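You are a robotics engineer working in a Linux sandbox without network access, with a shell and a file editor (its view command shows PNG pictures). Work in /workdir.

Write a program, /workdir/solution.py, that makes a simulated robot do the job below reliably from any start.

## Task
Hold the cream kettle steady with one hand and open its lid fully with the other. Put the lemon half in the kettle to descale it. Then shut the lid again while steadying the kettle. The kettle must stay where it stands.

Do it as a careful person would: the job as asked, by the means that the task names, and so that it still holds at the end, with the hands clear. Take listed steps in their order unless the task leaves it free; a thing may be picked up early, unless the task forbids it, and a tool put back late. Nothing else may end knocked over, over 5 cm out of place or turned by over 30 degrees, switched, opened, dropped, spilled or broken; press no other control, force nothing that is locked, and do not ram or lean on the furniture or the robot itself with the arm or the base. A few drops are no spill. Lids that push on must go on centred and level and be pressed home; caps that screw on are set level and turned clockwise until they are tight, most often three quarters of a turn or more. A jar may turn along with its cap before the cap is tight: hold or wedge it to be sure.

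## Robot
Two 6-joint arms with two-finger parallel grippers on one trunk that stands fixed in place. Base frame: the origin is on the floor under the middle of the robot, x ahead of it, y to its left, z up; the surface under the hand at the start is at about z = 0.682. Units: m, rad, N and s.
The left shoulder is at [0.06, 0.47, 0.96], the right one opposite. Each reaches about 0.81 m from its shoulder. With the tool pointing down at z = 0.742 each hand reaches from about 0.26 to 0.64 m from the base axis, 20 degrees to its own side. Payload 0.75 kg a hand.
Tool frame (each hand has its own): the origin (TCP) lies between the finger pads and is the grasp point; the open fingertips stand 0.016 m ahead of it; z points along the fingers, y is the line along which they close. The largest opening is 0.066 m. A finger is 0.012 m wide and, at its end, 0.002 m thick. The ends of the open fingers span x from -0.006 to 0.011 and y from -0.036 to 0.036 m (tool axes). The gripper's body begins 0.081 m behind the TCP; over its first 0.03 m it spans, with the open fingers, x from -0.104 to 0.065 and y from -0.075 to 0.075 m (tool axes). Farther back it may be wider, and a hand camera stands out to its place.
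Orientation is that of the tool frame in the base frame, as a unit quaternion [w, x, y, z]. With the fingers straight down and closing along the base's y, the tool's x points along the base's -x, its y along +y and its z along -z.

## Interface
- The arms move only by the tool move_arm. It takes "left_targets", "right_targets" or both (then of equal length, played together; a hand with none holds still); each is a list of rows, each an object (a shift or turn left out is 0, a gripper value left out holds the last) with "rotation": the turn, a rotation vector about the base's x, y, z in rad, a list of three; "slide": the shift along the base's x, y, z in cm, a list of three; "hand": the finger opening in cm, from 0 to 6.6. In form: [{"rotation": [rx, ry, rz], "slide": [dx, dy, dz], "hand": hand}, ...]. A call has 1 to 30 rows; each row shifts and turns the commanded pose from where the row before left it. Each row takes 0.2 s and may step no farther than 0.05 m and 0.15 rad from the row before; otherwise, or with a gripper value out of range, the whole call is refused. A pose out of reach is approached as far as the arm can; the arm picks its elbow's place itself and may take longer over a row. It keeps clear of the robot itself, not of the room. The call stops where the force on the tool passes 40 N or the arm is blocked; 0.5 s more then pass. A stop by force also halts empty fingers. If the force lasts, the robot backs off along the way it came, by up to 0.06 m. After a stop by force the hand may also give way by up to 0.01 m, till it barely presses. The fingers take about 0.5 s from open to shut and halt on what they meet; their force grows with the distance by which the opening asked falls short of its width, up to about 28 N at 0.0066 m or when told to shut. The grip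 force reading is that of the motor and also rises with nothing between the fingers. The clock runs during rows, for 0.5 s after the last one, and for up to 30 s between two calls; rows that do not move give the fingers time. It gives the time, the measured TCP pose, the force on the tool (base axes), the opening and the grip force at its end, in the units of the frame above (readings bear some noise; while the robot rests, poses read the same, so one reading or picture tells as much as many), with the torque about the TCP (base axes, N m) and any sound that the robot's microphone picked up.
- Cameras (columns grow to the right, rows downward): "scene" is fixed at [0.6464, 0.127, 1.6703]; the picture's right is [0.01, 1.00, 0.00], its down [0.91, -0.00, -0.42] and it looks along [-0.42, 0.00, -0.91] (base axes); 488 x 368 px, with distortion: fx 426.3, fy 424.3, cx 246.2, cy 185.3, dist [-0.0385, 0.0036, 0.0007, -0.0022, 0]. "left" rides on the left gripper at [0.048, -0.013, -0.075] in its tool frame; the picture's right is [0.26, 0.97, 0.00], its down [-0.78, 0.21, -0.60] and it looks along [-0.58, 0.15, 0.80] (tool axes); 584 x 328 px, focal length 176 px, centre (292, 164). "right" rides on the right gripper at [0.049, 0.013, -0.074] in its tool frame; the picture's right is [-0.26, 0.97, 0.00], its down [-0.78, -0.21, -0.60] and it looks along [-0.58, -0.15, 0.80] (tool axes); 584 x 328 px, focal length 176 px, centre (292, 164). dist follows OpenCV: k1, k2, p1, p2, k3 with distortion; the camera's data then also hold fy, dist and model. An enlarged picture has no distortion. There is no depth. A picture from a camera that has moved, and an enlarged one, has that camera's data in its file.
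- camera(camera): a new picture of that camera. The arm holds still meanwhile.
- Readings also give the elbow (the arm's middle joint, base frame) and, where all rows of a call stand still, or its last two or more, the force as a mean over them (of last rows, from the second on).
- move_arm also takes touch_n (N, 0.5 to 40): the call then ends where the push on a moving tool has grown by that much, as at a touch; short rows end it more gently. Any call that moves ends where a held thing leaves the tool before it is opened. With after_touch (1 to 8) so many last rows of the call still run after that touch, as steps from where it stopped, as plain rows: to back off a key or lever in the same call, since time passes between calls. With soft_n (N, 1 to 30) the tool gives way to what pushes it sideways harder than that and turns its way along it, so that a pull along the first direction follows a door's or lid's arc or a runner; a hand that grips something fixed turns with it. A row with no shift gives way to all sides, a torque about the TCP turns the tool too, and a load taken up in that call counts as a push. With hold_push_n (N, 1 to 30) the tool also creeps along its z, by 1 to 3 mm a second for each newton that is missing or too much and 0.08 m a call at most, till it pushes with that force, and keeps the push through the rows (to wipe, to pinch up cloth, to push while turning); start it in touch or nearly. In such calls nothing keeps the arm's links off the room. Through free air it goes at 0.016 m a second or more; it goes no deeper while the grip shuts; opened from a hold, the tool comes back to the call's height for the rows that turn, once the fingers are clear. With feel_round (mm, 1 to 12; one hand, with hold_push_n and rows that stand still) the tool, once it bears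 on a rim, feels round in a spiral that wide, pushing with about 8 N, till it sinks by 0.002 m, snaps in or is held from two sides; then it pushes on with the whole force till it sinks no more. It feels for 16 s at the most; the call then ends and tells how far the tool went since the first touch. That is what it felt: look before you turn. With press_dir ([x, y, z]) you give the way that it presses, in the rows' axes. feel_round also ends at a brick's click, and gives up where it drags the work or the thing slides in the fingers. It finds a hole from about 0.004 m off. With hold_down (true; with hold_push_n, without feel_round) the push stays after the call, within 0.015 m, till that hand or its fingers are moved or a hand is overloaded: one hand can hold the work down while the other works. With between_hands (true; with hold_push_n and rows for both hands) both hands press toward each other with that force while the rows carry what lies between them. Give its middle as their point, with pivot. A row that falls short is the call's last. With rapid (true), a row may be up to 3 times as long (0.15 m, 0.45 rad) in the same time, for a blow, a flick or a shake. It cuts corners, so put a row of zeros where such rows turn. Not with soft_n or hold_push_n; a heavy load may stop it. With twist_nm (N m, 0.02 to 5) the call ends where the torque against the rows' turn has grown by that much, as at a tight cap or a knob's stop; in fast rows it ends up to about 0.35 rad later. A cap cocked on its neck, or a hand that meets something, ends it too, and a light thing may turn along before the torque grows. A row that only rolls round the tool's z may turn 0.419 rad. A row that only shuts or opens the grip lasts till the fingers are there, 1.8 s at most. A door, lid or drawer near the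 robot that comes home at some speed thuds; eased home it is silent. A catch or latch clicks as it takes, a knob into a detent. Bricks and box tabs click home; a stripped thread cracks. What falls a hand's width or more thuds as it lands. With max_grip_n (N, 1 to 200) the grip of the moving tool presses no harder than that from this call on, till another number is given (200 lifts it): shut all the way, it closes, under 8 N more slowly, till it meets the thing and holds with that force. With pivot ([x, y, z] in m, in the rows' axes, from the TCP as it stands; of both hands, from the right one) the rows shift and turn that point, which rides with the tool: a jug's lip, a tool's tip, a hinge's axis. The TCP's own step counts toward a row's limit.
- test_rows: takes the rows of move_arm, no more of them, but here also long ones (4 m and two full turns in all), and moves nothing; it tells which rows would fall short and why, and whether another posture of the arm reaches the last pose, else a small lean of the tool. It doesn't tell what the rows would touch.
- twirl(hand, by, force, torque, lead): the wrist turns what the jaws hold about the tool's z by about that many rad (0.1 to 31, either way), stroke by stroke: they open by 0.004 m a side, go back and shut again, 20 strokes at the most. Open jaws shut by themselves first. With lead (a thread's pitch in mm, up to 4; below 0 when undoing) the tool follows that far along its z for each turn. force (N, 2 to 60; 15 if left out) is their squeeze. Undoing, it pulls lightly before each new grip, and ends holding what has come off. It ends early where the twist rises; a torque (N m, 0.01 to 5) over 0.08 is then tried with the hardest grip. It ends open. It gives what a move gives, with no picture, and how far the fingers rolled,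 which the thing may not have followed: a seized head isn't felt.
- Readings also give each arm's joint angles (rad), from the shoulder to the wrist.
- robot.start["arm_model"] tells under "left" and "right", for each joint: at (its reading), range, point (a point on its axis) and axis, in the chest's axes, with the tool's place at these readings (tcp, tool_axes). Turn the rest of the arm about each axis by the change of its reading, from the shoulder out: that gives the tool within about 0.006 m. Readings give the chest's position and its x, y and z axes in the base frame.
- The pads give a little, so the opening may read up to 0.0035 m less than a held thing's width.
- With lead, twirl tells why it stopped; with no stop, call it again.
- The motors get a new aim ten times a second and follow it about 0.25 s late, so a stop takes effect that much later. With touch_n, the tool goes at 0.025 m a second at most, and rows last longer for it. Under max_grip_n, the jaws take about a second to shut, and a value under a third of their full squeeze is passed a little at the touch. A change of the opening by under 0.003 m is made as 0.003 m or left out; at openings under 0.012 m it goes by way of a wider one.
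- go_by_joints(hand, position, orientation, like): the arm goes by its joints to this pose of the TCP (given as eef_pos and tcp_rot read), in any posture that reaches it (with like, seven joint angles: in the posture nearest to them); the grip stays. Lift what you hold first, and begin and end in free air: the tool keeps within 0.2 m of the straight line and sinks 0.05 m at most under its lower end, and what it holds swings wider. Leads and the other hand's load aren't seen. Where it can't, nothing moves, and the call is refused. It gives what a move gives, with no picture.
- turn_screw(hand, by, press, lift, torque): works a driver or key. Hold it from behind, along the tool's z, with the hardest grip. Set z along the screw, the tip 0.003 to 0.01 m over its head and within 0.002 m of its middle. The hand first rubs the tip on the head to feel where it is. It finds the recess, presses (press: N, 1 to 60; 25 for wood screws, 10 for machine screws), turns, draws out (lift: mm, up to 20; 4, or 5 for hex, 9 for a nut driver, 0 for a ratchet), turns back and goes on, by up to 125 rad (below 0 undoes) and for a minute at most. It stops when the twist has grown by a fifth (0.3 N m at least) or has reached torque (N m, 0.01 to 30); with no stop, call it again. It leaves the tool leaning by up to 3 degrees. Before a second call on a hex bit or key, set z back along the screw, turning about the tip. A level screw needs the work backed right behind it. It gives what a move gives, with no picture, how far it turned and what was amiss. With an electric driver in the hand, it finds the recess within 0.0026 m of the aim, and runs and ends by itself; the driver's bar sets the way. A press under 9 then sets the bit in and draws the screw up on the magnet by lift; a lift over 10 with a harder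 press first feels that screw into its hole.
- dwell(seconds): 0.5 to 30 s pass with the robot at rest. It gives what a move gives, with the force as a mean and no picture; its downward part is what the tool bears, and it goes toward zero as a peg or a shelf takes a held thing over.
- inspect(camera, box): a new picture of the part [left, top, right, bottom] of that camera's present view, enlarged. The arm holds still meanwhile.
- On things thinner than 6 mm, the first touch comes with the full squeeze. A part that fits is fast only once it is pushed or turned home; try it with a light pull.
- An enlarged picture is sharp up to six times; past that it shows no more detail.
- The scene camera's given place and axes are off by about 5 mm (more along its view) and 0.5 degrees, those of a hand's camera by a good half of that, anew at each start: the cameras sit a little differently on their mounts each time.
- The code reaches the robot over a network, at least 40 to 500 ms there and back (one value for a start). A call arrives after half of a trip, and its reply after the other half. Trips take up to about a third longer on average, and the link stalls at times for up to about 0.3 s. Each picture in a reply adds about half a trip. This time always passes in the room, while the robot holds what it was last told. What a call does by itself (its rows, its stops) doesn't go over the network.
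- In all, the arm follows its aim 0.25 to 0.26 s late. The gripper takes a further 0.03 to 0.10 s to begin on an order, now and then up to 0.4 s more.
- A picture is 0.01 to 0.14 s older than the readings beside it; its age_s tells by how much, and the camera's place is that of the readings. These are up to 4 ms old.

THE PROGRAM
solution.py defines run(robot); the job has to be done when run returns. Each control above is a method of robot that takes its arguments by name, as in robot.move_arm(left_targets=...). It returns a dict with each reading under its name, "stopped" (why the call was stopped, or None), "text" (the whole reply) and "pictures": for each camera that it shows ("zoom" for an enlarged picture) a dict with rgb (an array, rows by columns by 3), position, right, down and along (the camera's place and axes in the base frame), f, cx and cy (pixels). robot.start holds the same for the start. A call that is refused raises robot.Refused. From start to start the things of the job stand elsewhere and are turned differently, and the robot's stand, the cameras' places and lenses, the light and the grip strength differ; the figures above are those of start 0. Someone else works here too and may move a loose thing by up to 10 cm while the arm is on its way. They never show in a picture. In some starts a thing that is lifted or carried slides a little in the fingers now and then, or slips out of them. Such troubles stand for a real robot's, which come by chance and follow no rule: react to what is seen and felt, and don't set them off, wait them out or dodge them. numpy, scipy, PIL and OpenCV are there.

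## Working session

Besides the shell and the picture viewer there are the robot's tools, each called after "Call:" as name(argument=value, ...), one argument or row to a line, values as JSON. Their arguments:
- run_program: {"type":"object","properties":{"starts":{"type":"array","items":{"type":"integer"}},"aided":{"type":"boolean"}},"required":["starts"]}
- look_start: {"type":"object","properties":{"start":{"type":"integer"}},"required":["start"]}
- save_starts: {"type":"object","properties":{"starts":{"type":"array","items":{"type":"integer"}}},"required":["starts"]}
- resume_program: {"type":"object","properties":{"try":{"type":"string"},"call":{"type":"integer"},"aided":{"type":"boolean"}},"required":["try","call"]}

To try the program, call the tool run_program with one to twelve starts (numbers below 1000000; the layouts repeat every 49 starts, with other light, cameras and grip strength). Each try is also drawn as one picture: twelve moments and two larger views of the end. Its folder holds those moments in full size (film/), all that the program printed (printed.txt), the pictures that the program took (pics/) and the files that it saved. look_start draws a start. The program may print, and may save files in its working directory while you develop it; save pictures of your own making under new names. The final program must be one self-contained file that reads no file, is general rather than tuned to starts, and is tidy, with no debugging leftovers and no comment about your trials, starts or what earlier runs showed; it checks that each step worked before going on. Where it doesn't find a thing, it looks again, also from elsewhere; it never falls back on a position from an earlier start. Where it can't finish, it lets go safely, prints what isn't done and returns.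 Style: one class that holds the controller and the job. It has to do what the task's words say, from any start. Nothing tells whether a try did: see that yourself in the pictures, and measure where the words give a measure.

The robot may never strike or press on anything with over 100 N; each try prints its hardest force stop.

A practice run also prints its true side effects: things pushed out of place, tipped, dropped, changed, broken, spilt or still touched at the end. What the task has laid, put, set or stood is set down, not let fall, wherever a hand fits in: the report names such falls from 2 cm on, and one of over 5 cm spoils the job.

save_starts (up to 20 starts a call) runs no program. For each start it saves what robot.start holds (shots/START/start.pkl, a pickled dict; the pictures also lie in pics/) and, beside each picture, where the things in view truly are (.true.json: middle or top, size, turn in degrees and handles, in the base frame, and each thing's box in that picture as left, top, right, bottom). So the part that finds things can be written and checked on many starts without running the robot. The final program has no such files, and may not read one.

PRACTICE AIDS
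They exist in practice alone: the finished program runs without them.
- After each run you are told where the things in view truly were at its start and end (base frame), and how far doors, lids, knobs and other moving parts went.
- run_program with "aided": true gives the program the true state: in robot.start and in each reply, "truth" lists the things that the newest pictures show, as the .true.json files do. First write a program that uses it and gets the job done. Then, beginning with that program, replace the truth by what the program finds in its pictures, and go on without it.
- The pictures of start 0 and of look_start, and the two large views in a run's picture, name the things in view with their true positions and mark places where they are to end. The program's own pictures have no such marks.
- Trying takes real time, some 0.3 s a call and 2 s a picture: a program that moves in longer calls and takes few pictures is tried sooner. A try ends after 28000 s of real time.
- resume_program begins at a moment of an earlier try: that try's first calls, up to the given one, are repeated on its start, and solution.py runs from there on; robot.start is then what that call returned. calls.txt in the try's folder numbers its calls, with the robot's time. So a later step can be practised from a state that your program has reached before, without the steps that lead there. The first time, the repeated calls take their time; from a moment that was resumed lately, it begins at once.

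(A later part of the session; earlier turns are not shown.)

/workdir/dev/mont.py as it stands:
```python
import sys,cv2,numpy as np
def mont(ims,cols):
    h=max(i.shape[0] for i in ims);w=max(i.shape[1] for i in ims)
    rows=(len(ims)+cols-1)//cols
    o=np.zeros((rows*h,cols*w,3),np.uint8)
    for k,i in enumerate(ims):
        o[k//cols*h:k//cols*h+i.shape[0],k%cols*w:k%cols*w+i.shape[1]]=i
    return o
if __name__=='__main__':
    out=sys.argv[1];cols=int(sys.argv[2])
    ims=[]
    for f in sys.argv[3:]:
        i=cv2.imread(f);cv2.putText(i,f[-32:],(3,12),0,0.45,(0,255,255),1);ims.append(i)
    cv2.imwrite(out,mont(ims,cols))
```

```bash
cd /workdir; sed -n 1,150p runs/017_start30/printed.txt | cut -c1-150
```

```text
    0  see 1 left 0.67 n56 s4 ok K [0. 0. 0.] lid 0.0 L [0. 0.] [ 0. -0. -0. -0.  0. -0.]
    0  see 2 right 0.69 n56 s1 ok K [0. 0. 0.] lid 0.0 L [0. 0.] [ 0. -0. -0.  0.  0. -0.]
    0  see 3 scene 0.48 n224 s3 ok K [0.357 0.083 1.694] lid 0.0 L [0. 0.] 
    5  see 4 left 0.40 n56 s4 ok K [0.357 0.083 1.694] lid 0.0 L [0. 0.] [-0. -0.  0.  0.  0.  0.]
    8  see 5 right 0.71 n56 s11 ok K [0.357 0.083 1.694] lid 0.0 L [0. 0.] [-0. -0. -0. -0.  0. -0.]
    8  see 6 scene 0.44 n319 s2 ok K [0.356 0.081 1.705] lid 0.0 L [0. 0.] 
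    8  see 7 scene 0.45 n319 s0 ok K [0.356 0.082 1.708] lid 0.2 L [0. 0.] 
    8  see 8 left 0.57 n61 s1 ok K [0.356 0.082 1.708] lid -0.2 L [0. 0.] [ 1.  4.  3. 34. -9. -3.]
    8  see 9 right nothing
    8  see 9 right nothing
    8  > open_lid
    8   > hold_kettle
    8    plan left 1.0 {'at': 16.0, 'azimuth': 352.5, 'elevation': 36.0, 'flip': 1.0, 'roll': 0.0, 'shy': -0.003}
   13    gap l 0.044 -> 0.044 0.0
   16    see 10 left 0.52 n158 s2 ok K [0.356 0.089 1.7  ] lid -0.3 L [0. 0.] [-13.   4.  -1.  44.   3. -23.]
   21    move l err [-2.4 -0.5 -0.1] calls 4 F7
   21    see 11 left 0.43 n154 s2 ok K [0.356 0.09  1.696] lid -0.3 L [0. 0.] [-13.   9.  -8.  44.   1. -20.]
   26    move l err [ 1.1 -1.  -1.1] calls 5 F11
   28    gap l 0.0 -> 0.0204 28.1
   29    lean l [-1.5  0.  -5. ] moved [-1.7 -1.4 -0.7] F16 gap 0.0203
   29   TRUE after hold_kettle K [0.351, 0.117] 97.0 tilt 0 lid -0.0 L [0.341, -0.104, 0.695] tilt 0
   29   > grip_knob
   30    gap r 0.048 -> 0.048 0.2
   32    see 12 right 0.47 n107 s1 ok K [0.356 0.088 1.702] lid -0.4 L [0. 0.] [  9.   5.  -5. -29. -29.   9.]
   34    move r err [ 0.2  0.3 -0.7] calls 1 F18
   34    see 13 right 0.51 n74 s4 ok K [0.355 0.086 1.707] lid -0.6 L [0. 0.] [ 10.   5. -13. -47. -20.  33.]
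   39    move r err [ 0.9  1.  -0.1] calls 5 F8
   40    gap r 0.0 -> 0.0228 28.0
   40   TRUE after grip_knob K [0.351, 0.118] 97.0 tilt 0 lid 0.1 L [0.341, -0.104, 0.695] tilt 0
   40   > free_catch
   41    lean r [0.3 0.  3. ] moved [ 2.2 -0.7  2.3] F12 gap 0.0228
   42    lean r [0.6 0.  6. ] moved [ 6.4 -1.4 14.2] F10 gap 0.0229
   43    lean l [-1.5  0.  -5. ] moved [-1.2 -0.9 -1.1] F13 gap 0.0203
   43   TRUE after free_catch K [0.351, 0.118] 98.0 tilt 0 lid 11.5 L [0.341, -0.104, 0.695] tilt 0
   45   follow r err [ 1.5 -0.9  3.3] F11
   45   TRUE  K [0.351, 0.117] 98.0 tilt 0 lid 5.7 L [0.341, -0.104, 0.695] tilt 0
   47   gap r 0.044 -> 0.0438 0.1
   49   move r err [ 0.7 -2.3 -2.4] calls 1 F20
   49   > lift_with_finger
   49    plan right 3.0 {'pitch': 42.0, 'skew': -0.0, 'last_pitch': 45.0, 'veer': -15.0, 'roll': -35.0, 'lever': 0.055, 'aside': -0.0, 'gap': 0.066, '
   51    gap r 0.066 -> 0.0658 0.0
   53    see 14 right 0.52 n182 s3 ok K [0.356 0.087 1.717] lid 2.9 L [0. 0.] [  4.   8. -12. -12. -23. -11.]
   55    move r err [ 1.  -0.1  0.7] calls 1 F20
   55    see 15 right 0.48 n156 s1 ok K [0.357 0.088 1.718] lid 2.9 L [0. 0.] [  2.  11. -14.  -5. -21. -16.]
   57    move r err [-0.5 -0.2 -0.3] calls 1 F19
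   57    see 16 right 0.47 n139 s0 ok K [0.357 0.088 1.719] lid 2.8 L [0. 0.] [  1.  11. -13.  -3. -22. -15.]
   61    move r err [ 0.  -0.7 -0.8] calls 5 F10
   63    follow r err [ 0.9 -0.4  4.3] F20
   63    TRUE  K [0.351, 0.118] 98.0 tilt 0 lid 2.9 L [0.341, -0.104, 0.695] tilt 0
   64    follow r err [-7.4 -6.1 -2.2] F14
   64    TRUE  K [0.352, 0.122] 99.0 tilt 2 lid 15.4 L [0.341, -0.104, 0.695] tilt 0
   64    see 17 right 0.33 n156 s14 BAD K [0.359 0.091 1.699] lid 25.9 L [0. 0.] [  6.   2.  -9.  -6. -28. -14.]
   64    see 18 scene 0.37 n221 s8 ok K [0.358 0.09  1.751] lid 6.6 L [0. 0.] 
   64   TRUE after lift_with_finger K [0.352, 0.122] 99.0 tilt 3 lid 16.0 L [0.341, -0.104, 0.695] tilt 0
   64  TRUE after open_lid K [0.352, 0.122] 99.0 tilt 3 lid 16.1 L [0.341, -0.104, 0.695] tilt 0
Setback while trying to open the lid: the finger did not get under the lid
   64  > recover
   64   > clear
   68    move r err [-7.1  5.9  0.7] calls 1 F21
   73    gap l 0.044 -> 0.0441 0.1
   77    move l err [-5.6 -0.1 -2.2] calls 1 F13
   80   TRUE after clear K [0.353, 0.119] 99.0 tilt 0 lid 2.9 L [0.341, -0.104, 0.695] tilt 0
   80   see 19 scene 0.43 n314 s26 ok K [0.357 0.086 1.736] lid 2.6 L [0. 0.] 
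   80  TRUE after recover K [0.353, 0.119] 99.0 tilt 0 lid 2.9 L [0.341, -0.104, 0.695] tilt 0
   80  > open_lid
   80   > hold_kettle
   80    plan left 1.0 {'at': 16.0, 'azimuth': 352.5, 'elevation': 36.0, 'flip': 1.0, 'roll': 0.0, 'shy': -0.003}
   82    gap l 0.044 -> 0.0441 0.0
   85    see 20 left 0.51 n157 s10 ok K [0.357 0.089 1.729] lid 2.6 L [0. 0.] [-18.   5.   0.  40.   7. -16.]
   91    move l err [ 3.9 -1.1  1.1] calls 5 F10
   91    see 21 left 0.41 n156 s2 ok K [0.358 0.089 1.726] lid 2.6 L [0. 0.] [-19.   9.  -3.  38.   4. -18.]
   96    move l err [ 1.8 -1.2  1.8] calls 5 F12
   97    gap l 0.0 -> 0.02 28.4
   98    lean l [-1.5  0.  -5. ] moved [-1.7 -1.6  2.1] F15 gap 0.02
   98   TRUE after hold_kettle K [0.354, 0.12] 98.0 tilt 0 lid 2.9 L [0.341, -0.104, 0.695] tilt 0
   98   > grip_knob
   99    gap r 0.048 -> 0.0478 0.1
  102    see 22 right 0.53 n112 s9 ok K [0.359 0.093 1.733] lid 1.6 L [0. 0.] [  3.  19. -30. -15.  -7.  -9.]
  106    move r err [-0.5  0.2 -1.2] calls 2 F9
  106    see 23 right 0.48 n81 s3 ok K [0.36  0.093 1.742] lid 1.4 L [0. 0.] [  4.  21. -32. -16.  -6.  -1.]
  110    move r err [-1.3 -1.3 -4.5] calls 5 F19
  112    gap r 0.0 -> 0.022 27.9
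  112   TRUE after grip_knob K [0.353, 0.12] 98.0 tilt 0 lid 3.1 L [0.341, -0.104, 0.695] tilt 0
  112   > free_catch
  113    lean r [0.3 0.  3. ] moved [-0.6 -0.4 -1. ] F15 gap 0.022
  114    lean r [0.6 0.  6. ] moved [ 0.8 -1.5  2.5] F12 gap 0.022
  115    lean l [-1.5  0.  -5. ] moved [-0.3 -1.3  0.7] F15 gap 0.02
  115   TRUE after free_catch K [0.354, 0.121] 98.0 tilt 1 lid 8.5 L [0.341, -0.104, 0.695] tilt 0
  116   follow r err [-0.6  0.  -2. ] F9
  116   TRUE  K [0.354, 0.121] 98.0 tilt 1 lid 7.3 L [0.341, -0.104, 0.695] tilt 0
  118   gap r 0.044 -> 0.0439 0.1
  121   move r err [ 0.6 -1.9 -0.9] calls 1 F20
  121   > lift_with_finger
  121    plan right 3.0 {'pitch': 42.0, 'skew': -0.0, 'last_pitch': 45.0, 'veer': -15.0, 'roll': -35.0, 'lever': 0.055, 'aside': -0.0, 'gap': 0.066, '
  122    gap r 0.066 -> 0.0659 0.0
  124    see 24 right 0.51 n178 s2 ok K [0.36  0.093 1.741] lid 3.5 L [0. 0.] [  4.  21. -32. -12. -16.  -7.]
  126    move r err [-0.3 -1.  -1.5] calls 1 F19
  126    see 25 right 0.48 n153 s2 ok K [0.361 0.094 1.743] lid 3.5 L [0. 0.] [  1.  22. -33.  -7. -12. -13.]
  128    move r err [-1.   0.8 -0. ] calls 1 F19
  128    see 26 right 0.47 n137 s0 ok K [0.36  0.094 1.743] lid 3.4 L [0. 0.] [  1.  20. -32.  -7. -11. -11.]
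  132    move r err [-2.4 -0.4 -1. ] calls 5 F21
  134    follow r err [-1.1  0.2  0.1] F22
  134    TRUE  K [0.354, 0.121] 99.0 tilt 0 lid 2.9 L [0.341, -0.104, 0.695] tilt 0
  136    follow r err [-0.5 -0.5 -7.6] F9
  136    TRUE  K [0.354, 0.121] 99.0 tilt 0 lid 21.8 L [0.341, -0.104, 0.695] tilt 0
  136    see 27 right 0.46 n163 s4 ok K [0.361 0.095 1.742] lid 22.4 L [0. 0.] [  3.  19. -29.  -5. -19. -11.]
  142    follow r err [ 0.8  1.2 -0. ] F25
  142    TRUE  K [0.354, 0.121] 100.0 tilt 1 lid 82.0 L [0.341, -0.104, 0.695] tilt 0
  142    follow r err [ 1.  1. -1.] F25
  142    TRUE  K [0.354, 0.121] 100.0 tilt 1 lid 81.9 L [0.341, -0.104, 0.695] tilt 0
  142    see 28 right 0.46 n135 s15 ok K [0.363 0.099 1.751] lid 84.0 L [0. 0.] [  4.  17. -33. -11. -13.  -6.]
  145    move r err [-0.6 -1.7 -6.8] calls 1 F24
  145   TRUE after lift_with_finger K [0.354, 0.121] 100.0 tilt 1 lid 81.9 L [0.341, -0.104, 0.695] tilt 0
  145   see 29 right 0.43 n201 s1 ok K [0.363 0.098 1.744] lid 80.6 L [0. 0.] [  5.  19. -33. -11. -16.  -7.]
  145  TRUE after open_lid K [0.354, 0.121] 100.0 tilt 1 lid 81.9 L [0.341, -0.104, 0.695] tilt 0
  145  see 30 scene 0.47 n58 s0 ok K [0.363 0.098 1.744] lid 82.0 L [ 0.339 -0.102] 
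  145  > pick_lemon
  145   plan right 0.0 {'azimuth': 230.0, 'elevation': 85.0, 'flip': 1.0}
  149   gap r 0.066 -> 0.0659 0.1
  152   see 31 right 0.62 n62 s24 ok K [0.36  0.094 1.753] lid 82.0 L [ 0.344 -0.1  ] [  5.  -4. -10.  -1.  -9. -20.]
  156   move r err [ 1.5  0.9 -0.3] calls 3 F7
  156   see 32 right 0.00 n62 s0 BAD K [0.36  0.094 1.753] lid 82.0 L [ 0.344 -0.1  ] [  5.  -4. -10.  -1.  -9. -20.]
  156   see 32 right 0.71 n46 s1 ok K [0.359 0.094 1.755] lid 82.0 L [ 0.359 -0.039] [  7.  -2. -10.  -1.  -8. -21.]
  156  TRUE after pick_lemon K [0.354, 0.121] 100.0 tilt 1 lid 81.9 L [0.355, -0.05, 0.695] tilt 0
Setback while trying to put the lemon half in the kettle: the thing is no longer where it was
  156  > recover
  156   > clear
  158    move r err [ 0.3 -1.3 -0.9] calls 1 F10
  164    gap l 0.044 -> 0.0439 0.1
  167    move l err [-3.8  0.3 -2.4] calls 1 F16
  171   TRUE after clear K [0.355, 0.122] 99.0 tilt 0 lid 82.0 L [0.355, -0.05, 0.695] tilt 0
  171   see 33 scene 0.41 n289 s4 ok K [0.362 0.092 1.742] lid 83.2 L [ 0.36  -0.041] 
  171  TRUE after recover K [0.355, 0.122] 99.0 tilt 0 lid 82.0 L [0.355, -0.05, 0.695] tilt 0
  171  see 34 scene 0.46 n60 s0 ok K [0.362 0.092 1.742] lid 82.0 L [ 0.355 -0.048] 
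  171  > pick_lemon
  171   plan right 0.1 {'azimuth': 210.0, 'elevation': 75.0, 'flip': 1.0}
  174   gap r 0.066 -> 0.0659 0.2
  178   see 35 right 0.69 n66 s8 ok K [0.363 0.092 1.743] lid 82.0 L [ 0.358 -0.046] [  5. -11.  -2.   4.  -3. -23.]
  180   move r err [ 1.8 -0.1 -0.7] calls 1 F16
  180   see 36 right 0.67 n65 s2 ok K [0.363 0.092 1.743] lid 82.0 L [ 0.358 -0.047] [  5.  -5.  -2.   3.  -4. -23.]
  182   move r err [-0.1 -1.3  0.5] calls 1 F17
  182   see 37 right 0.64 n63 s0 ok K [0.363 0.092 1.743] lid 82.0 L [ 0.357 -0.047] [  5.  -3.  -2.   3.  -4. -22.]
  185   move r err [-0.1  0.5  0.7] calls 3 F14
  190   gap r 0.0 -> 0.0534 5.9
  190  TRUE after pick_lemon K [0.355, 0.122] 99.0 tilt 0 lid 82.0 L [0.358, -0.054, 0.695] tilt 0
  190  > drop_lemon
  193   move r err [-1.2  2.5  1.2] calls 2 F22
  193   plan right 1.2 {'azimuth': 170.0, 'elevation': 35.0, 'flip': 1.0, 'height': 0.012, 'ahead': 0.008, 'shy': 0.003, 'roll': 0.0}
  198   see 38 right 0.61 n62 s9 ok K [0.363 0.093 1.744] lid 81.9 L [ 0.359 -0.049] [ -3. -11.  10.   1. -20. -32.]
  200   move r err [ 0.1  1.  -1.4] calls 1 F18
```

```bash
cd /workdir; sed -n 151,195p runs/017_start30/printed.txt | cut -c1-130; head -30 runs/017_start30/calls.txt | cut -c1-150; ls -l --time-style=full-iso runs/017_start30/v*.jpg | awk '{print substr($7,1,8)}' | tr '\n' ' '
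```

```text
  200   see 39 right 0.66 n46 s3 ok K [0.363 0.093 1.745] lid 82.2 L [ 0.359 -0.05 ] [ -7. -12.  12.   0. -21. -36.]
  205   move r err [-0.5  0.2  1.5] calls 5 F10
  205   see 40 right 0.61 n53 s5 ok K [0.363 0.093 1.744] lid 82.8 L [ 0.359 -0.049] [ -3.  -8.  13.   4. -19. -46.]
  207   follow r err [-0.5 -2.1  4. ] F4
  207   TRUE  K [0.355, 0.122] 99.0 tilt 0 lid 82.0 L [0.366, 0.084, 0.887] tilt 43
  208   follow r err [-0.1  0.9  1. ] F6
  208   TRUE  K [0.355, 0.122] 99.0 tilt 0 lid 82.0 L [0.362, 0.084, 0.883] tilt 43
  208   move r err [-0.9 -0.3  1. ] calls 2 F6
  209   gap r 0.06 -> 0.0596 0.0
  213   move r err [-1.2  0.  -1.2] calls 2 F23
  216   move r err [-1.3 -0.8  2.5] calls 1 F19
  216  TRUE after drop_lemon K [0.355, 0.122] 99.0 tilt 0 lid 82.0 L [0.36, 0.091, 0.709] tilt 0
  216  > shut_lid
  216   > hold_kettle
  219    plan left 1.0 {'at': 16.0, 'azimuth': 352.5, 'elevation': 36.0, 'flip': 1.0, 'roll': 0.0, 'shy': -0.003}
  220    gap l 0.044 -> 0.0439 0.0
  223    see 41 left 0.52 n159 s1 ok K [0.363 0.093 1.742] lid 82.8 L [ 0.359 -0.049] [-14.   7.  -1.  36.   2. -18.]
  227    move l err [ 0.8 -0.3  1.5] calls 3 F10
  227    see 42 left 0.42 n156 s1 ok K [0.363 0.093 1.741] lid 82.8 L [ 0.359 -0.049] [-16.  10.  -2.  34.  -2. -18.]
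  232    move l err [ 2.4 -1.5  3.6] calls 5 F9
  234    gap l 0.0 -> 0.0204 28.1
  235    lean l [-1.5  0.  -5. ] moved [-1.8 -1.1  2.5] F18 gap 0.0203
  235   TRUE after hold_kettle K [0.356, 0.122] 98.0 tilt 0 lid 81.8 L [0.36, 0.091, 0.709] tilt 0
  235   see 43 scene 0.42 n275 s1 ok K [0.364 0.093 1.726] lid 83.5 L [ 0.359 -0.049] 
  235   > lower_with_fingers
  238    gap r 0.066 -> 0.0656 0.1
  241    see 44 right 0.45 n196 s3 ok K [0.364 0.093 1.724] lid 82.0 L [ 0.358 -0.048] [ -1. -11.  13.   6. -33. -40.]
  246    move r err [ 0.3 -1.1  1.4] calls 5 F20
  246    see 45 right 0.46 n144 s3 ok K [0.364 0.093 1.724] lid 81.9 L [ 0.358 -0.048] [  2. -12.  13.   7. -29. -35.]
  251    move r err [ 0.9 -0.3  0.1] calls 5 F9
  252    gap r 0.066 -> 0.0656 0.0
  254    follow r err [-0.2  0.1  0.2] F26
  254    TRUE  K [0.356, 0.122] 98.0 tilt 0 lid 77.6
  254    see 46 right 0.44 n132 s6 ok K [0.363 0.093 1.728] lid 79.5 L [ 0.358 -0.048] [  0.  -7.  15.   9. -33. -34.]
  254   TRUE after lower_with_fingers K [0.356, 0.122] 98.0 tilt 0 lid 77.5
  254  TRUE after shut_lid K [0.356, 0.122] 98.0 tilt 0 lid 77.5
Setback while trying to shut the lid: the finger did not hook the lid
  254  > recover
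  254   > clear
  258    move r err [1.2 0.1 2.7] calls 1 F23
  263    gap l 0.044 -> 0.0442 0.1
  267    move l err [-5.2 -0.2 -3.4] calls 1 F16
  270   TRUE after clear K [0.357, 0.123] 98.0 tilt 0 lid 81.8
  270   see 47 scene 0.42 n291 s1 ok K [0.364 0.094 1.721] lid 83.5 L [ 0.358 -0.048] 
  270  TRUE after recover K [0.357, 0.123] 98.0 tilt 0 lid 81.8
1 3.9 s go_by_joints
2 5.0 s go_by_joints
3 5.1 s camera
4 6.8 s go_by_joints
5 8.1 s go_by_joints
6 8.1 s camera
7 8.3 s camera
8 10.4 s inspect
9 11.6 s camera
10 11.9 s camera
11 12.7 s move_arm
12 14.5 s go_by_joints
13 16.0 s go_by_joints
14 16.1 s camera
15 18.9 s move_arm
16 19.6 s move_arm
17 20.4 s move_arm
18 21.1 s move_arm
19 21.2 s camera
20 23.2 s move_arm
21 23.9 s move_arm
22 24.7 s move_arm
23 25.4 s move_arm
24 26.2 s move_arm
25 27.6 s move_arm
26 28.6 s move_arm
27 28.6 s camera
28 29.6 s move_arm
29 31.2 s go_by_joints
30 32.5 s go_by_joints
08:15:27 08:15:27 08:15:29 08:15:42 08:15:53 08:15:55 08:16:00 08:16:04 08:16:05 08:16:16 08:16:28 08:17:00 08:17:07 08:18:13 08:18:23 08:18:29 08:19:04 08:19:07 08:20:04 08:20:20 08:20:41 08:21:17 08:21:30 08:22:45 08:22:54 08:23:00 08:23:34 08:23:57 08:24:08 08:24:11 08:24:31 08:24:43 08:25:30 08:25:33 08:26:02 08:26:09 08:26:16 08:27:03 08:27:12 08:27:30 08:28:42 08:28:58 08:29:34 08:29:58 08:30:19 08:30:48 08:31:37 08:31:49 08:32:01 08:32:27 08:32:48 08:32:57 08:33:21 
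```

```bash
cd /workdir/runs/017_start30; python ../../dev/mont.py ../../dev/m1.png 2 v13.jpg v17.jpg v37.jpg v40.jpg v52.jpg v53.jpg
```

```text
(no output)
```

View /workdir/dev/m1.png

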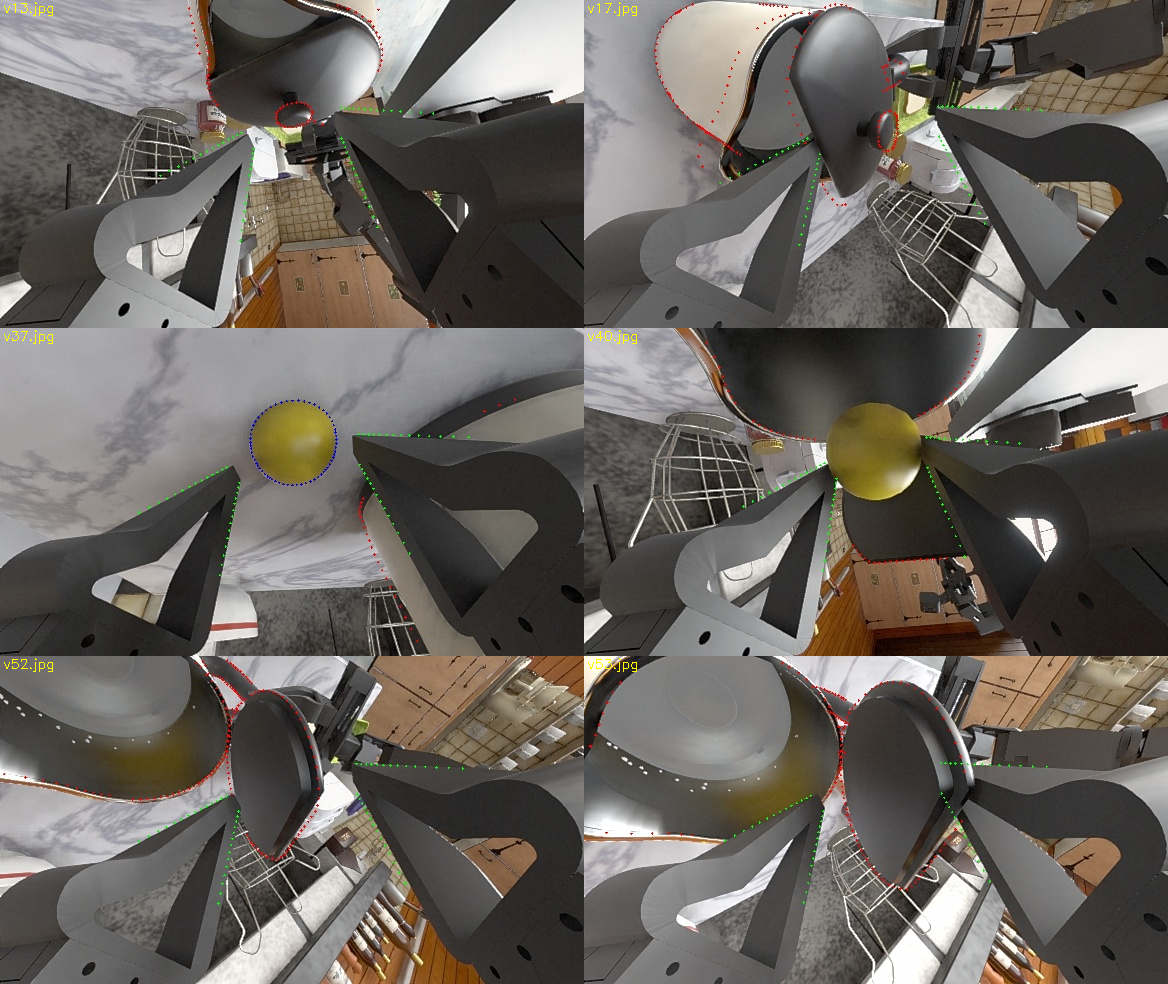

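```bash
cd /workdir; wc -l src/*.py; cat src/a_geometry.py
```

```text
  222 src/a_geometry.py
  260 src/b_planner.py
  323 src/c_vision.py
  537 src/d_job.py
   56 src/e_debug.py
 1398 total
"""Steady a kettle, open its lid, put a lemon half in it and shut the lid again.

One hand holds the kettle's handle. The other swings the lid by its knob or, where it cannot reach
behind the open lid, frees the catch by the knob and lifts the lid from below with one finger.
Outline models matched to the pictures give the places of the things and the errors of the arms.

Kettle axes: the origin is on the counter under the middle of the body, x points to the handle,
y runs along the hinge and z is up. Units are m, rad and N.
"""
from types import SimpleNamespace

import cv2
import numpy as np
from scipy.spatial.distance import cdist
from scipy.spatial.transform import Rotation

# ---------------------------------------------------------------- the robot

HANDS = ("left", "right")
OTHER = {"left": "right", "right": "left"}
SIDE = {"left": 1.0, "right": -1.0}
SHOULDER = {hand: np.array([0.06, 0.47 * SIDE[hand], 0.96]) for hand in HANDS}
UPPER_ARM = np.array([0.06, 0.0, 0.3])
FOREARM, TOOL = 0.3, 0.2
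JOINT_LOW = np.array([-3.054, -1.815, 0.035, -3.054, -1.833, -3.054])
JOINT_HIGH = np.array([3.054, 1.222, 3.107, 3.054, 2.199, 3.054])
STIFFNESS = np.array([110.0, 145.0, 200.0, 40.0, 40.0, 10.0])  # N m / rad
PLAY = np.array([0.004, 0.017, 0.011, 0.004, 0.006, 0.006])  # how far friction lets a joint lag
WIDE = 0.066
FINGERTIP = 0.015
COUNTER = 0.682
CLUTTER_TOP, CLUTTER_BACK = 0.79, 0.72  # the arms keep above and in front of the other things
BOARD_FRONT, BOARD_TOP = 0.18, 0.833  # the board that carries the arms
SAFE_FRONT = 0.37  # from here on a thing stands well inside the counter's front edge
X, Y, Z = np.eye(3)

# Balls that fill a finger from its tip back, as x, y beyond the pad, z and radius in tool axes.
FINGER_BALLS = np.array(
    [[0.001, 0.002, 0.011, 0.005]]
    + [[side * x, y, z, radius] for x, y, z, radius in (
        (0.006, 0.004, 0.0, 0.005), (0.010, 0.007, -0.015, 0.007),
        (0.013, 0.011, -0.032, 0.011), (0.016, 0.015, -0.055, 0.017)) for side in (1, -1)])
PALM_BALLS = np.array(
    [[x, y, -0.089, 0.021] for x in (-0.014, 0.014) for y in (-0.06, -0.03, 0.0, 0.03, 0.06)]
    + [[0.05, y, -0.086, 0.021] for y in (-0.014, 0.014)]
    + [[-0.008, y, -0.12, 0.035] for y in (-0.015, 0.015)]
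    + [[-0.055, 0.0, -0.112, 0.028], [-0.083, 0.0, -0.112, 0.032], [0.0, 0.0, -0.16, 0.04]])
BALL_RADII = np.r_[np.repeat(FINGER_BALLS[:, 3], 2), PALM_BALLS[:, 3], np.full(9, 0.047)]
BALLS = np.arange(len(BALL_RADII))  # the fingers' come first, in pairs from the tips back

# ---------------------------------------------------------------- the things

BODY_HEIGHTS = np.array([0.0134, 0.05, 0.11, 0.1915])
BODY_RADII = np.array([0.0775, 0.0769, 0.0664, 0.0598])
RIM_RADIUS, RIM_TOP = 0.0576, 0.196
LID_RADIUS, LID_FRONT, LID_BOTTOM, LID_TOP = 0.0584, -0.047, 0.189, 0.204
HINGE = np.array([0.0615, 0.0, 0.199])
KNOB, KNOB_RADIUS = np.array([-0.0129, 0.0, 0.2235]), 0.0118
SPOUT = np.array([-0.064, 0.0, 0.183])
SWITCH = np.array([0.05, -0.087, 0.022])
HANDLE_RADIUS = 0.0108
HANDLE_KNOTS = np.array([[0.055, 0.1758], [0.08, 0.1795], [0.1048, 0.1781], [0.1132, 0.173],
                         [0.1182, 0.1647], [0.122, 0.1412], [0.1251, 0.0896], [0.1211, 0.0575],
                         [0.1135, 0.0485], [0.1015, 0.0441], [0.07, 0.0394]])
AJAR, OPEN = np.radians(2.9), np.radians(82.0)  # resting on the catch; against the stop
LEMON_RADIUS = 0.0265


# ---------------------------------------------------------------- geometry

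def unit(vectors):
    vectors = np.asarray(vectors, float)
    return vectors / np.maximum(np.linalg.norm(vectors, axis=-1, keepdims=True), 1e-12)


def spin(axis, angle):
    """Rotation matrices about the x, y or z axis (0, 1, 2) for an array of angles."""
    angle = np.asarray(angle, float)
    a, b = (axis + 1) % 3, (axis + 2) % 3
    turn = np.zeros(angle.shape + (3, 3))
    turn[..., axis, axis] = 1.0
    turn[..., a, a] = turn[..., b, b] = np.cos(angle)
    turn[..., b, a] = np.sin(angle)
    turn[..., a, b] = -np.sin(angle)
    return turn


def turned(turn, vectors):
    return (turn @ np.asarray(vectors, float)[..., None])[..., 0]


def turn_between(start, end):
    return Rotation.from_matrix(end @ start.T).as_rotvec()


def resample(curve, count):
    """Evenly spaced points along a polyline."""
    length = np.r_[0.0, np.cumsum(np.linalg.norm(np.diff(curve, axis=0), axis=1))]
    at = np.linspace(0.0, length[-1], count)
    return np.stack([np.interp(at, length, column) for column in curve.T], axis=1)


HANDLE = resample(np.insert(HANDLE_KNOTS, 1, 0.0, axis=1), 46)
HANDLE_TANGENTS = unit(np.gradient(HANDLE, axis=0))


def swung(points, angle):
    """Where points of the shut lid lie when the lid is open by this angle."""
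    return HINGE + turned(spin(1, angle), points - HINGE)


def tool_turn(azimuth, elevation, flip, across=Z):
    """The tool's axes when it comes from this direction and closes at right angles to `across`."""
    z = -np.stack(np.broadcast_arrays(np.cos(elevation) * np.cos(azimuth),
                                      np.cos(elevation) * np.sin(azimuth), np.sin(elevation)), -1)
    y = unit(np.cross(across, z)) * np.asarray(flip)[..., None]
    return np.stack([np.cross(y, z), y, z], axis=-1)


def grid(*axes):
    return [values.ravel() for values in np.meshgrid(*axes, indexing="ij")]


# ---------------------------------------------------------------- kinematics

def forward(hand, joints):
    """The TCP, the tool's axes, the elbow and the wrist for joint vectors."""
    waist, shoulder, elbow, roll, pitch, twist = np.moveaxis(joints, -1, 0)
    turn = spin(2, waist) @ spin(1, shoulder)
    elbow_at = SHOULDER[hand] + turn @ UPPER_ARM
    turn = turn @ spin(1, elbow)
    wrist_at = elbow_at + FOREARM * turn[..., 2]
    turn = turn @ spin(2, roll) @ spin(1, pitch) @ spin(2, twist)
    return wrist_at + TOOL * turn[..., 2], turn, elbow_at, wrist_at


def inverse(hand, position, turn, bend):
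    """Joint vectors for tool poses, the wrist bent to this side (1 or -1); NaN out of reach."""
    wrist = position - TOOL * turn[..., 2] - SHOULDER[hand]
    upper, crook = np.linalg.norm(UPPER_ARM), np.arctan2(UPPER_ARM[0], UPPER_ARM[2])
    cosine = ((wrist ** 2).sum(-1) - upper ** 2 - FOREARM ** 2) / (2 * upper * FOREARM)
    fold = np.arccos(np.where(np.abs(cosine) <= 1, cosine, np.nan))
    waist = np.arctan2(wrist[..., 1], wrist[..., 0])
    lean = (np.arctan2(np.hypot(wrist[..., 0], wrist[..., 1]), wrist[..., 2])
            - np.arctan2(FOREARM * np.sin(fold), upper + FOREARM * np.cos(fold)))
    rest = np.swapaxes(spin(2, waist) @ spin(1, lean + fold), -1, -2) @ turn
    return np.stack([waist, lean - crook, fold + crook,
                     np.arctan2(bend * rest[..., 1, 2], bend * rest[..., 0, 2]),
                     bend * np.arccos(np.clip(rest[..., 2, 2], -1, 1)),
                     np.arctan2(bend * rest[..., 2, 1], -bend * rest[..., 2, 0])], axis=-1)


def jacobian(hand, joints):
    """How the TCP moves with each joint."""
    moved = forward(hand, joints + 1e-6 * np.eye(6))[0]
    return (moved - forward(hand, joints)[0]).T / 1e-6


def limit_room(joints):
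    return np.minimum(joints - JOINT_LOW, JOINT_HIGH - joints).min(-1)


# ---------------------------------------------------------------- clearances

def arm_balls(hand, joints, gap):
    """Centres of the balls (see BALL_RADII) that fill the gripper and the arm."""
    position, turn, elbow, wrist = forward(hand, joints)
    sides = np.tile([1.0, -1.0], len(FINGER_BALLS))[:, None]
    fingers = np.repeat(FINGER_BALLS[:, :3], 2, axis=0) * (X + Z + sides * Y)
    fingers = fingers + sides * Y * np.broadcast_to(gap, joints.shape[:-1])[..., None, None] / 2
    palm = np.broadcast_to(PALM_BALLS[:, :3], joints.shape[:-1] + (len(PALM_BALLS), 3))
    gripper = np.concatenate([fingers, palm], -2) @ np.swapaxes(turn, -1, -2) + position[..., None, :]
    links = [wrist + (elbow - wrist) * share for share in np.linspace(0.0, 1.0, 7)]
    links += [elbow + (SHOULDER[hand] - elbow) * share for share in (0.25, 0.5)]
    return np.concatenate([gripper, np.stack(links, -2)], -2)


def kettle_distance(points, lid):
    """Distance from points in kettle axes to the kettle with its lid at this angle."""
    radius, height = np.hypot(points[..., 0], points[..., 1]), points[..., 2]
    wall = np.hypot(radius - np.interp(height, BODY_HEIGHTS, BODY_RADII),
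                    np.maximum(height - RIM_TOP, 0.0))
    shut = swung(points, -np.asarray(lid))
    beside = np.maximum(np.hypot(shut[..., 0], shut[..., 1]) - LID_RADIUS, LID_FRONT - shut[..., 0])
    beyond = np.maximum(shut[..., 2] - LID_TOP, LID_BOTTOM - shut[..., 2])
    disc = np.hypot(np.maximum(beside, 0.0), np.maximum(beyond, 0.0))
    handle = cdist(points.reshape(-1, 3), HANDLE[::2]).min(1).reshape(radius.shape) - HANDLE_RADIUS
    return np.min([wall, disc, handle, np.linalg.norm(shut - KNOB, axis=-1) - KNOB_RADIUS,
                   np.linalg.norm(points - SPOUT, axis=-1) - 0.014,
                   np.linalg.norm(points - SWITCH, axis=-1) - 0.045], axis=0)


def room_distance(points):
    """Distance to the counter, the robot's board and the space left to the other things."""
    x, y, z = np.moveaxis(points, -1, 0)
    board = np.hypot(np.maximum(x - BOARD_FRONT, 0.0), np.maximum(z - BOARD_TOP, 0.0))
    outside = np.maximum(np.minimum(0.17 - y, 0.63 - x), 0.0)
    clutter = np.hypot(outside, np.maximum(z - CLUTTER_TOP, 0.0))
    return np.min([z - COUNTER, board, clutter, CLUTTER_BACK - x], axis=0)


def in_kettle_axes(kettle, points):
    """Points of the base frame in the axes of a kettle given by its x, y and yaw."""
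    return (points - [kettle[0], kettle[1], COUNTER]) @ spin(2, kettle[2])


def clearance(balls, kettle, lid):
    """The room between each of an arm's balls and the kettle or the furniture."""
    from_kettle = kettle_distance(in_kettle_axes(kettle, balls), np.asarray(lid)[..., None])
    return np.minimum(from_kettle, room_distance(balls)) - BALL_RADII


def room_between(balls, others):
    """The room between each of an arm's balls and the other arm's."""
    gaps = (cdist(balls.reshape(-1, 3), others) - BALL_RADII).min(1)
    return gaps.reshape(balls.shape[:-1]) - BALL_RADII


def shortfall(value, wanted, scale):
    return (np.maximum(wanted - value, 0.0) / scale) ** 2
```

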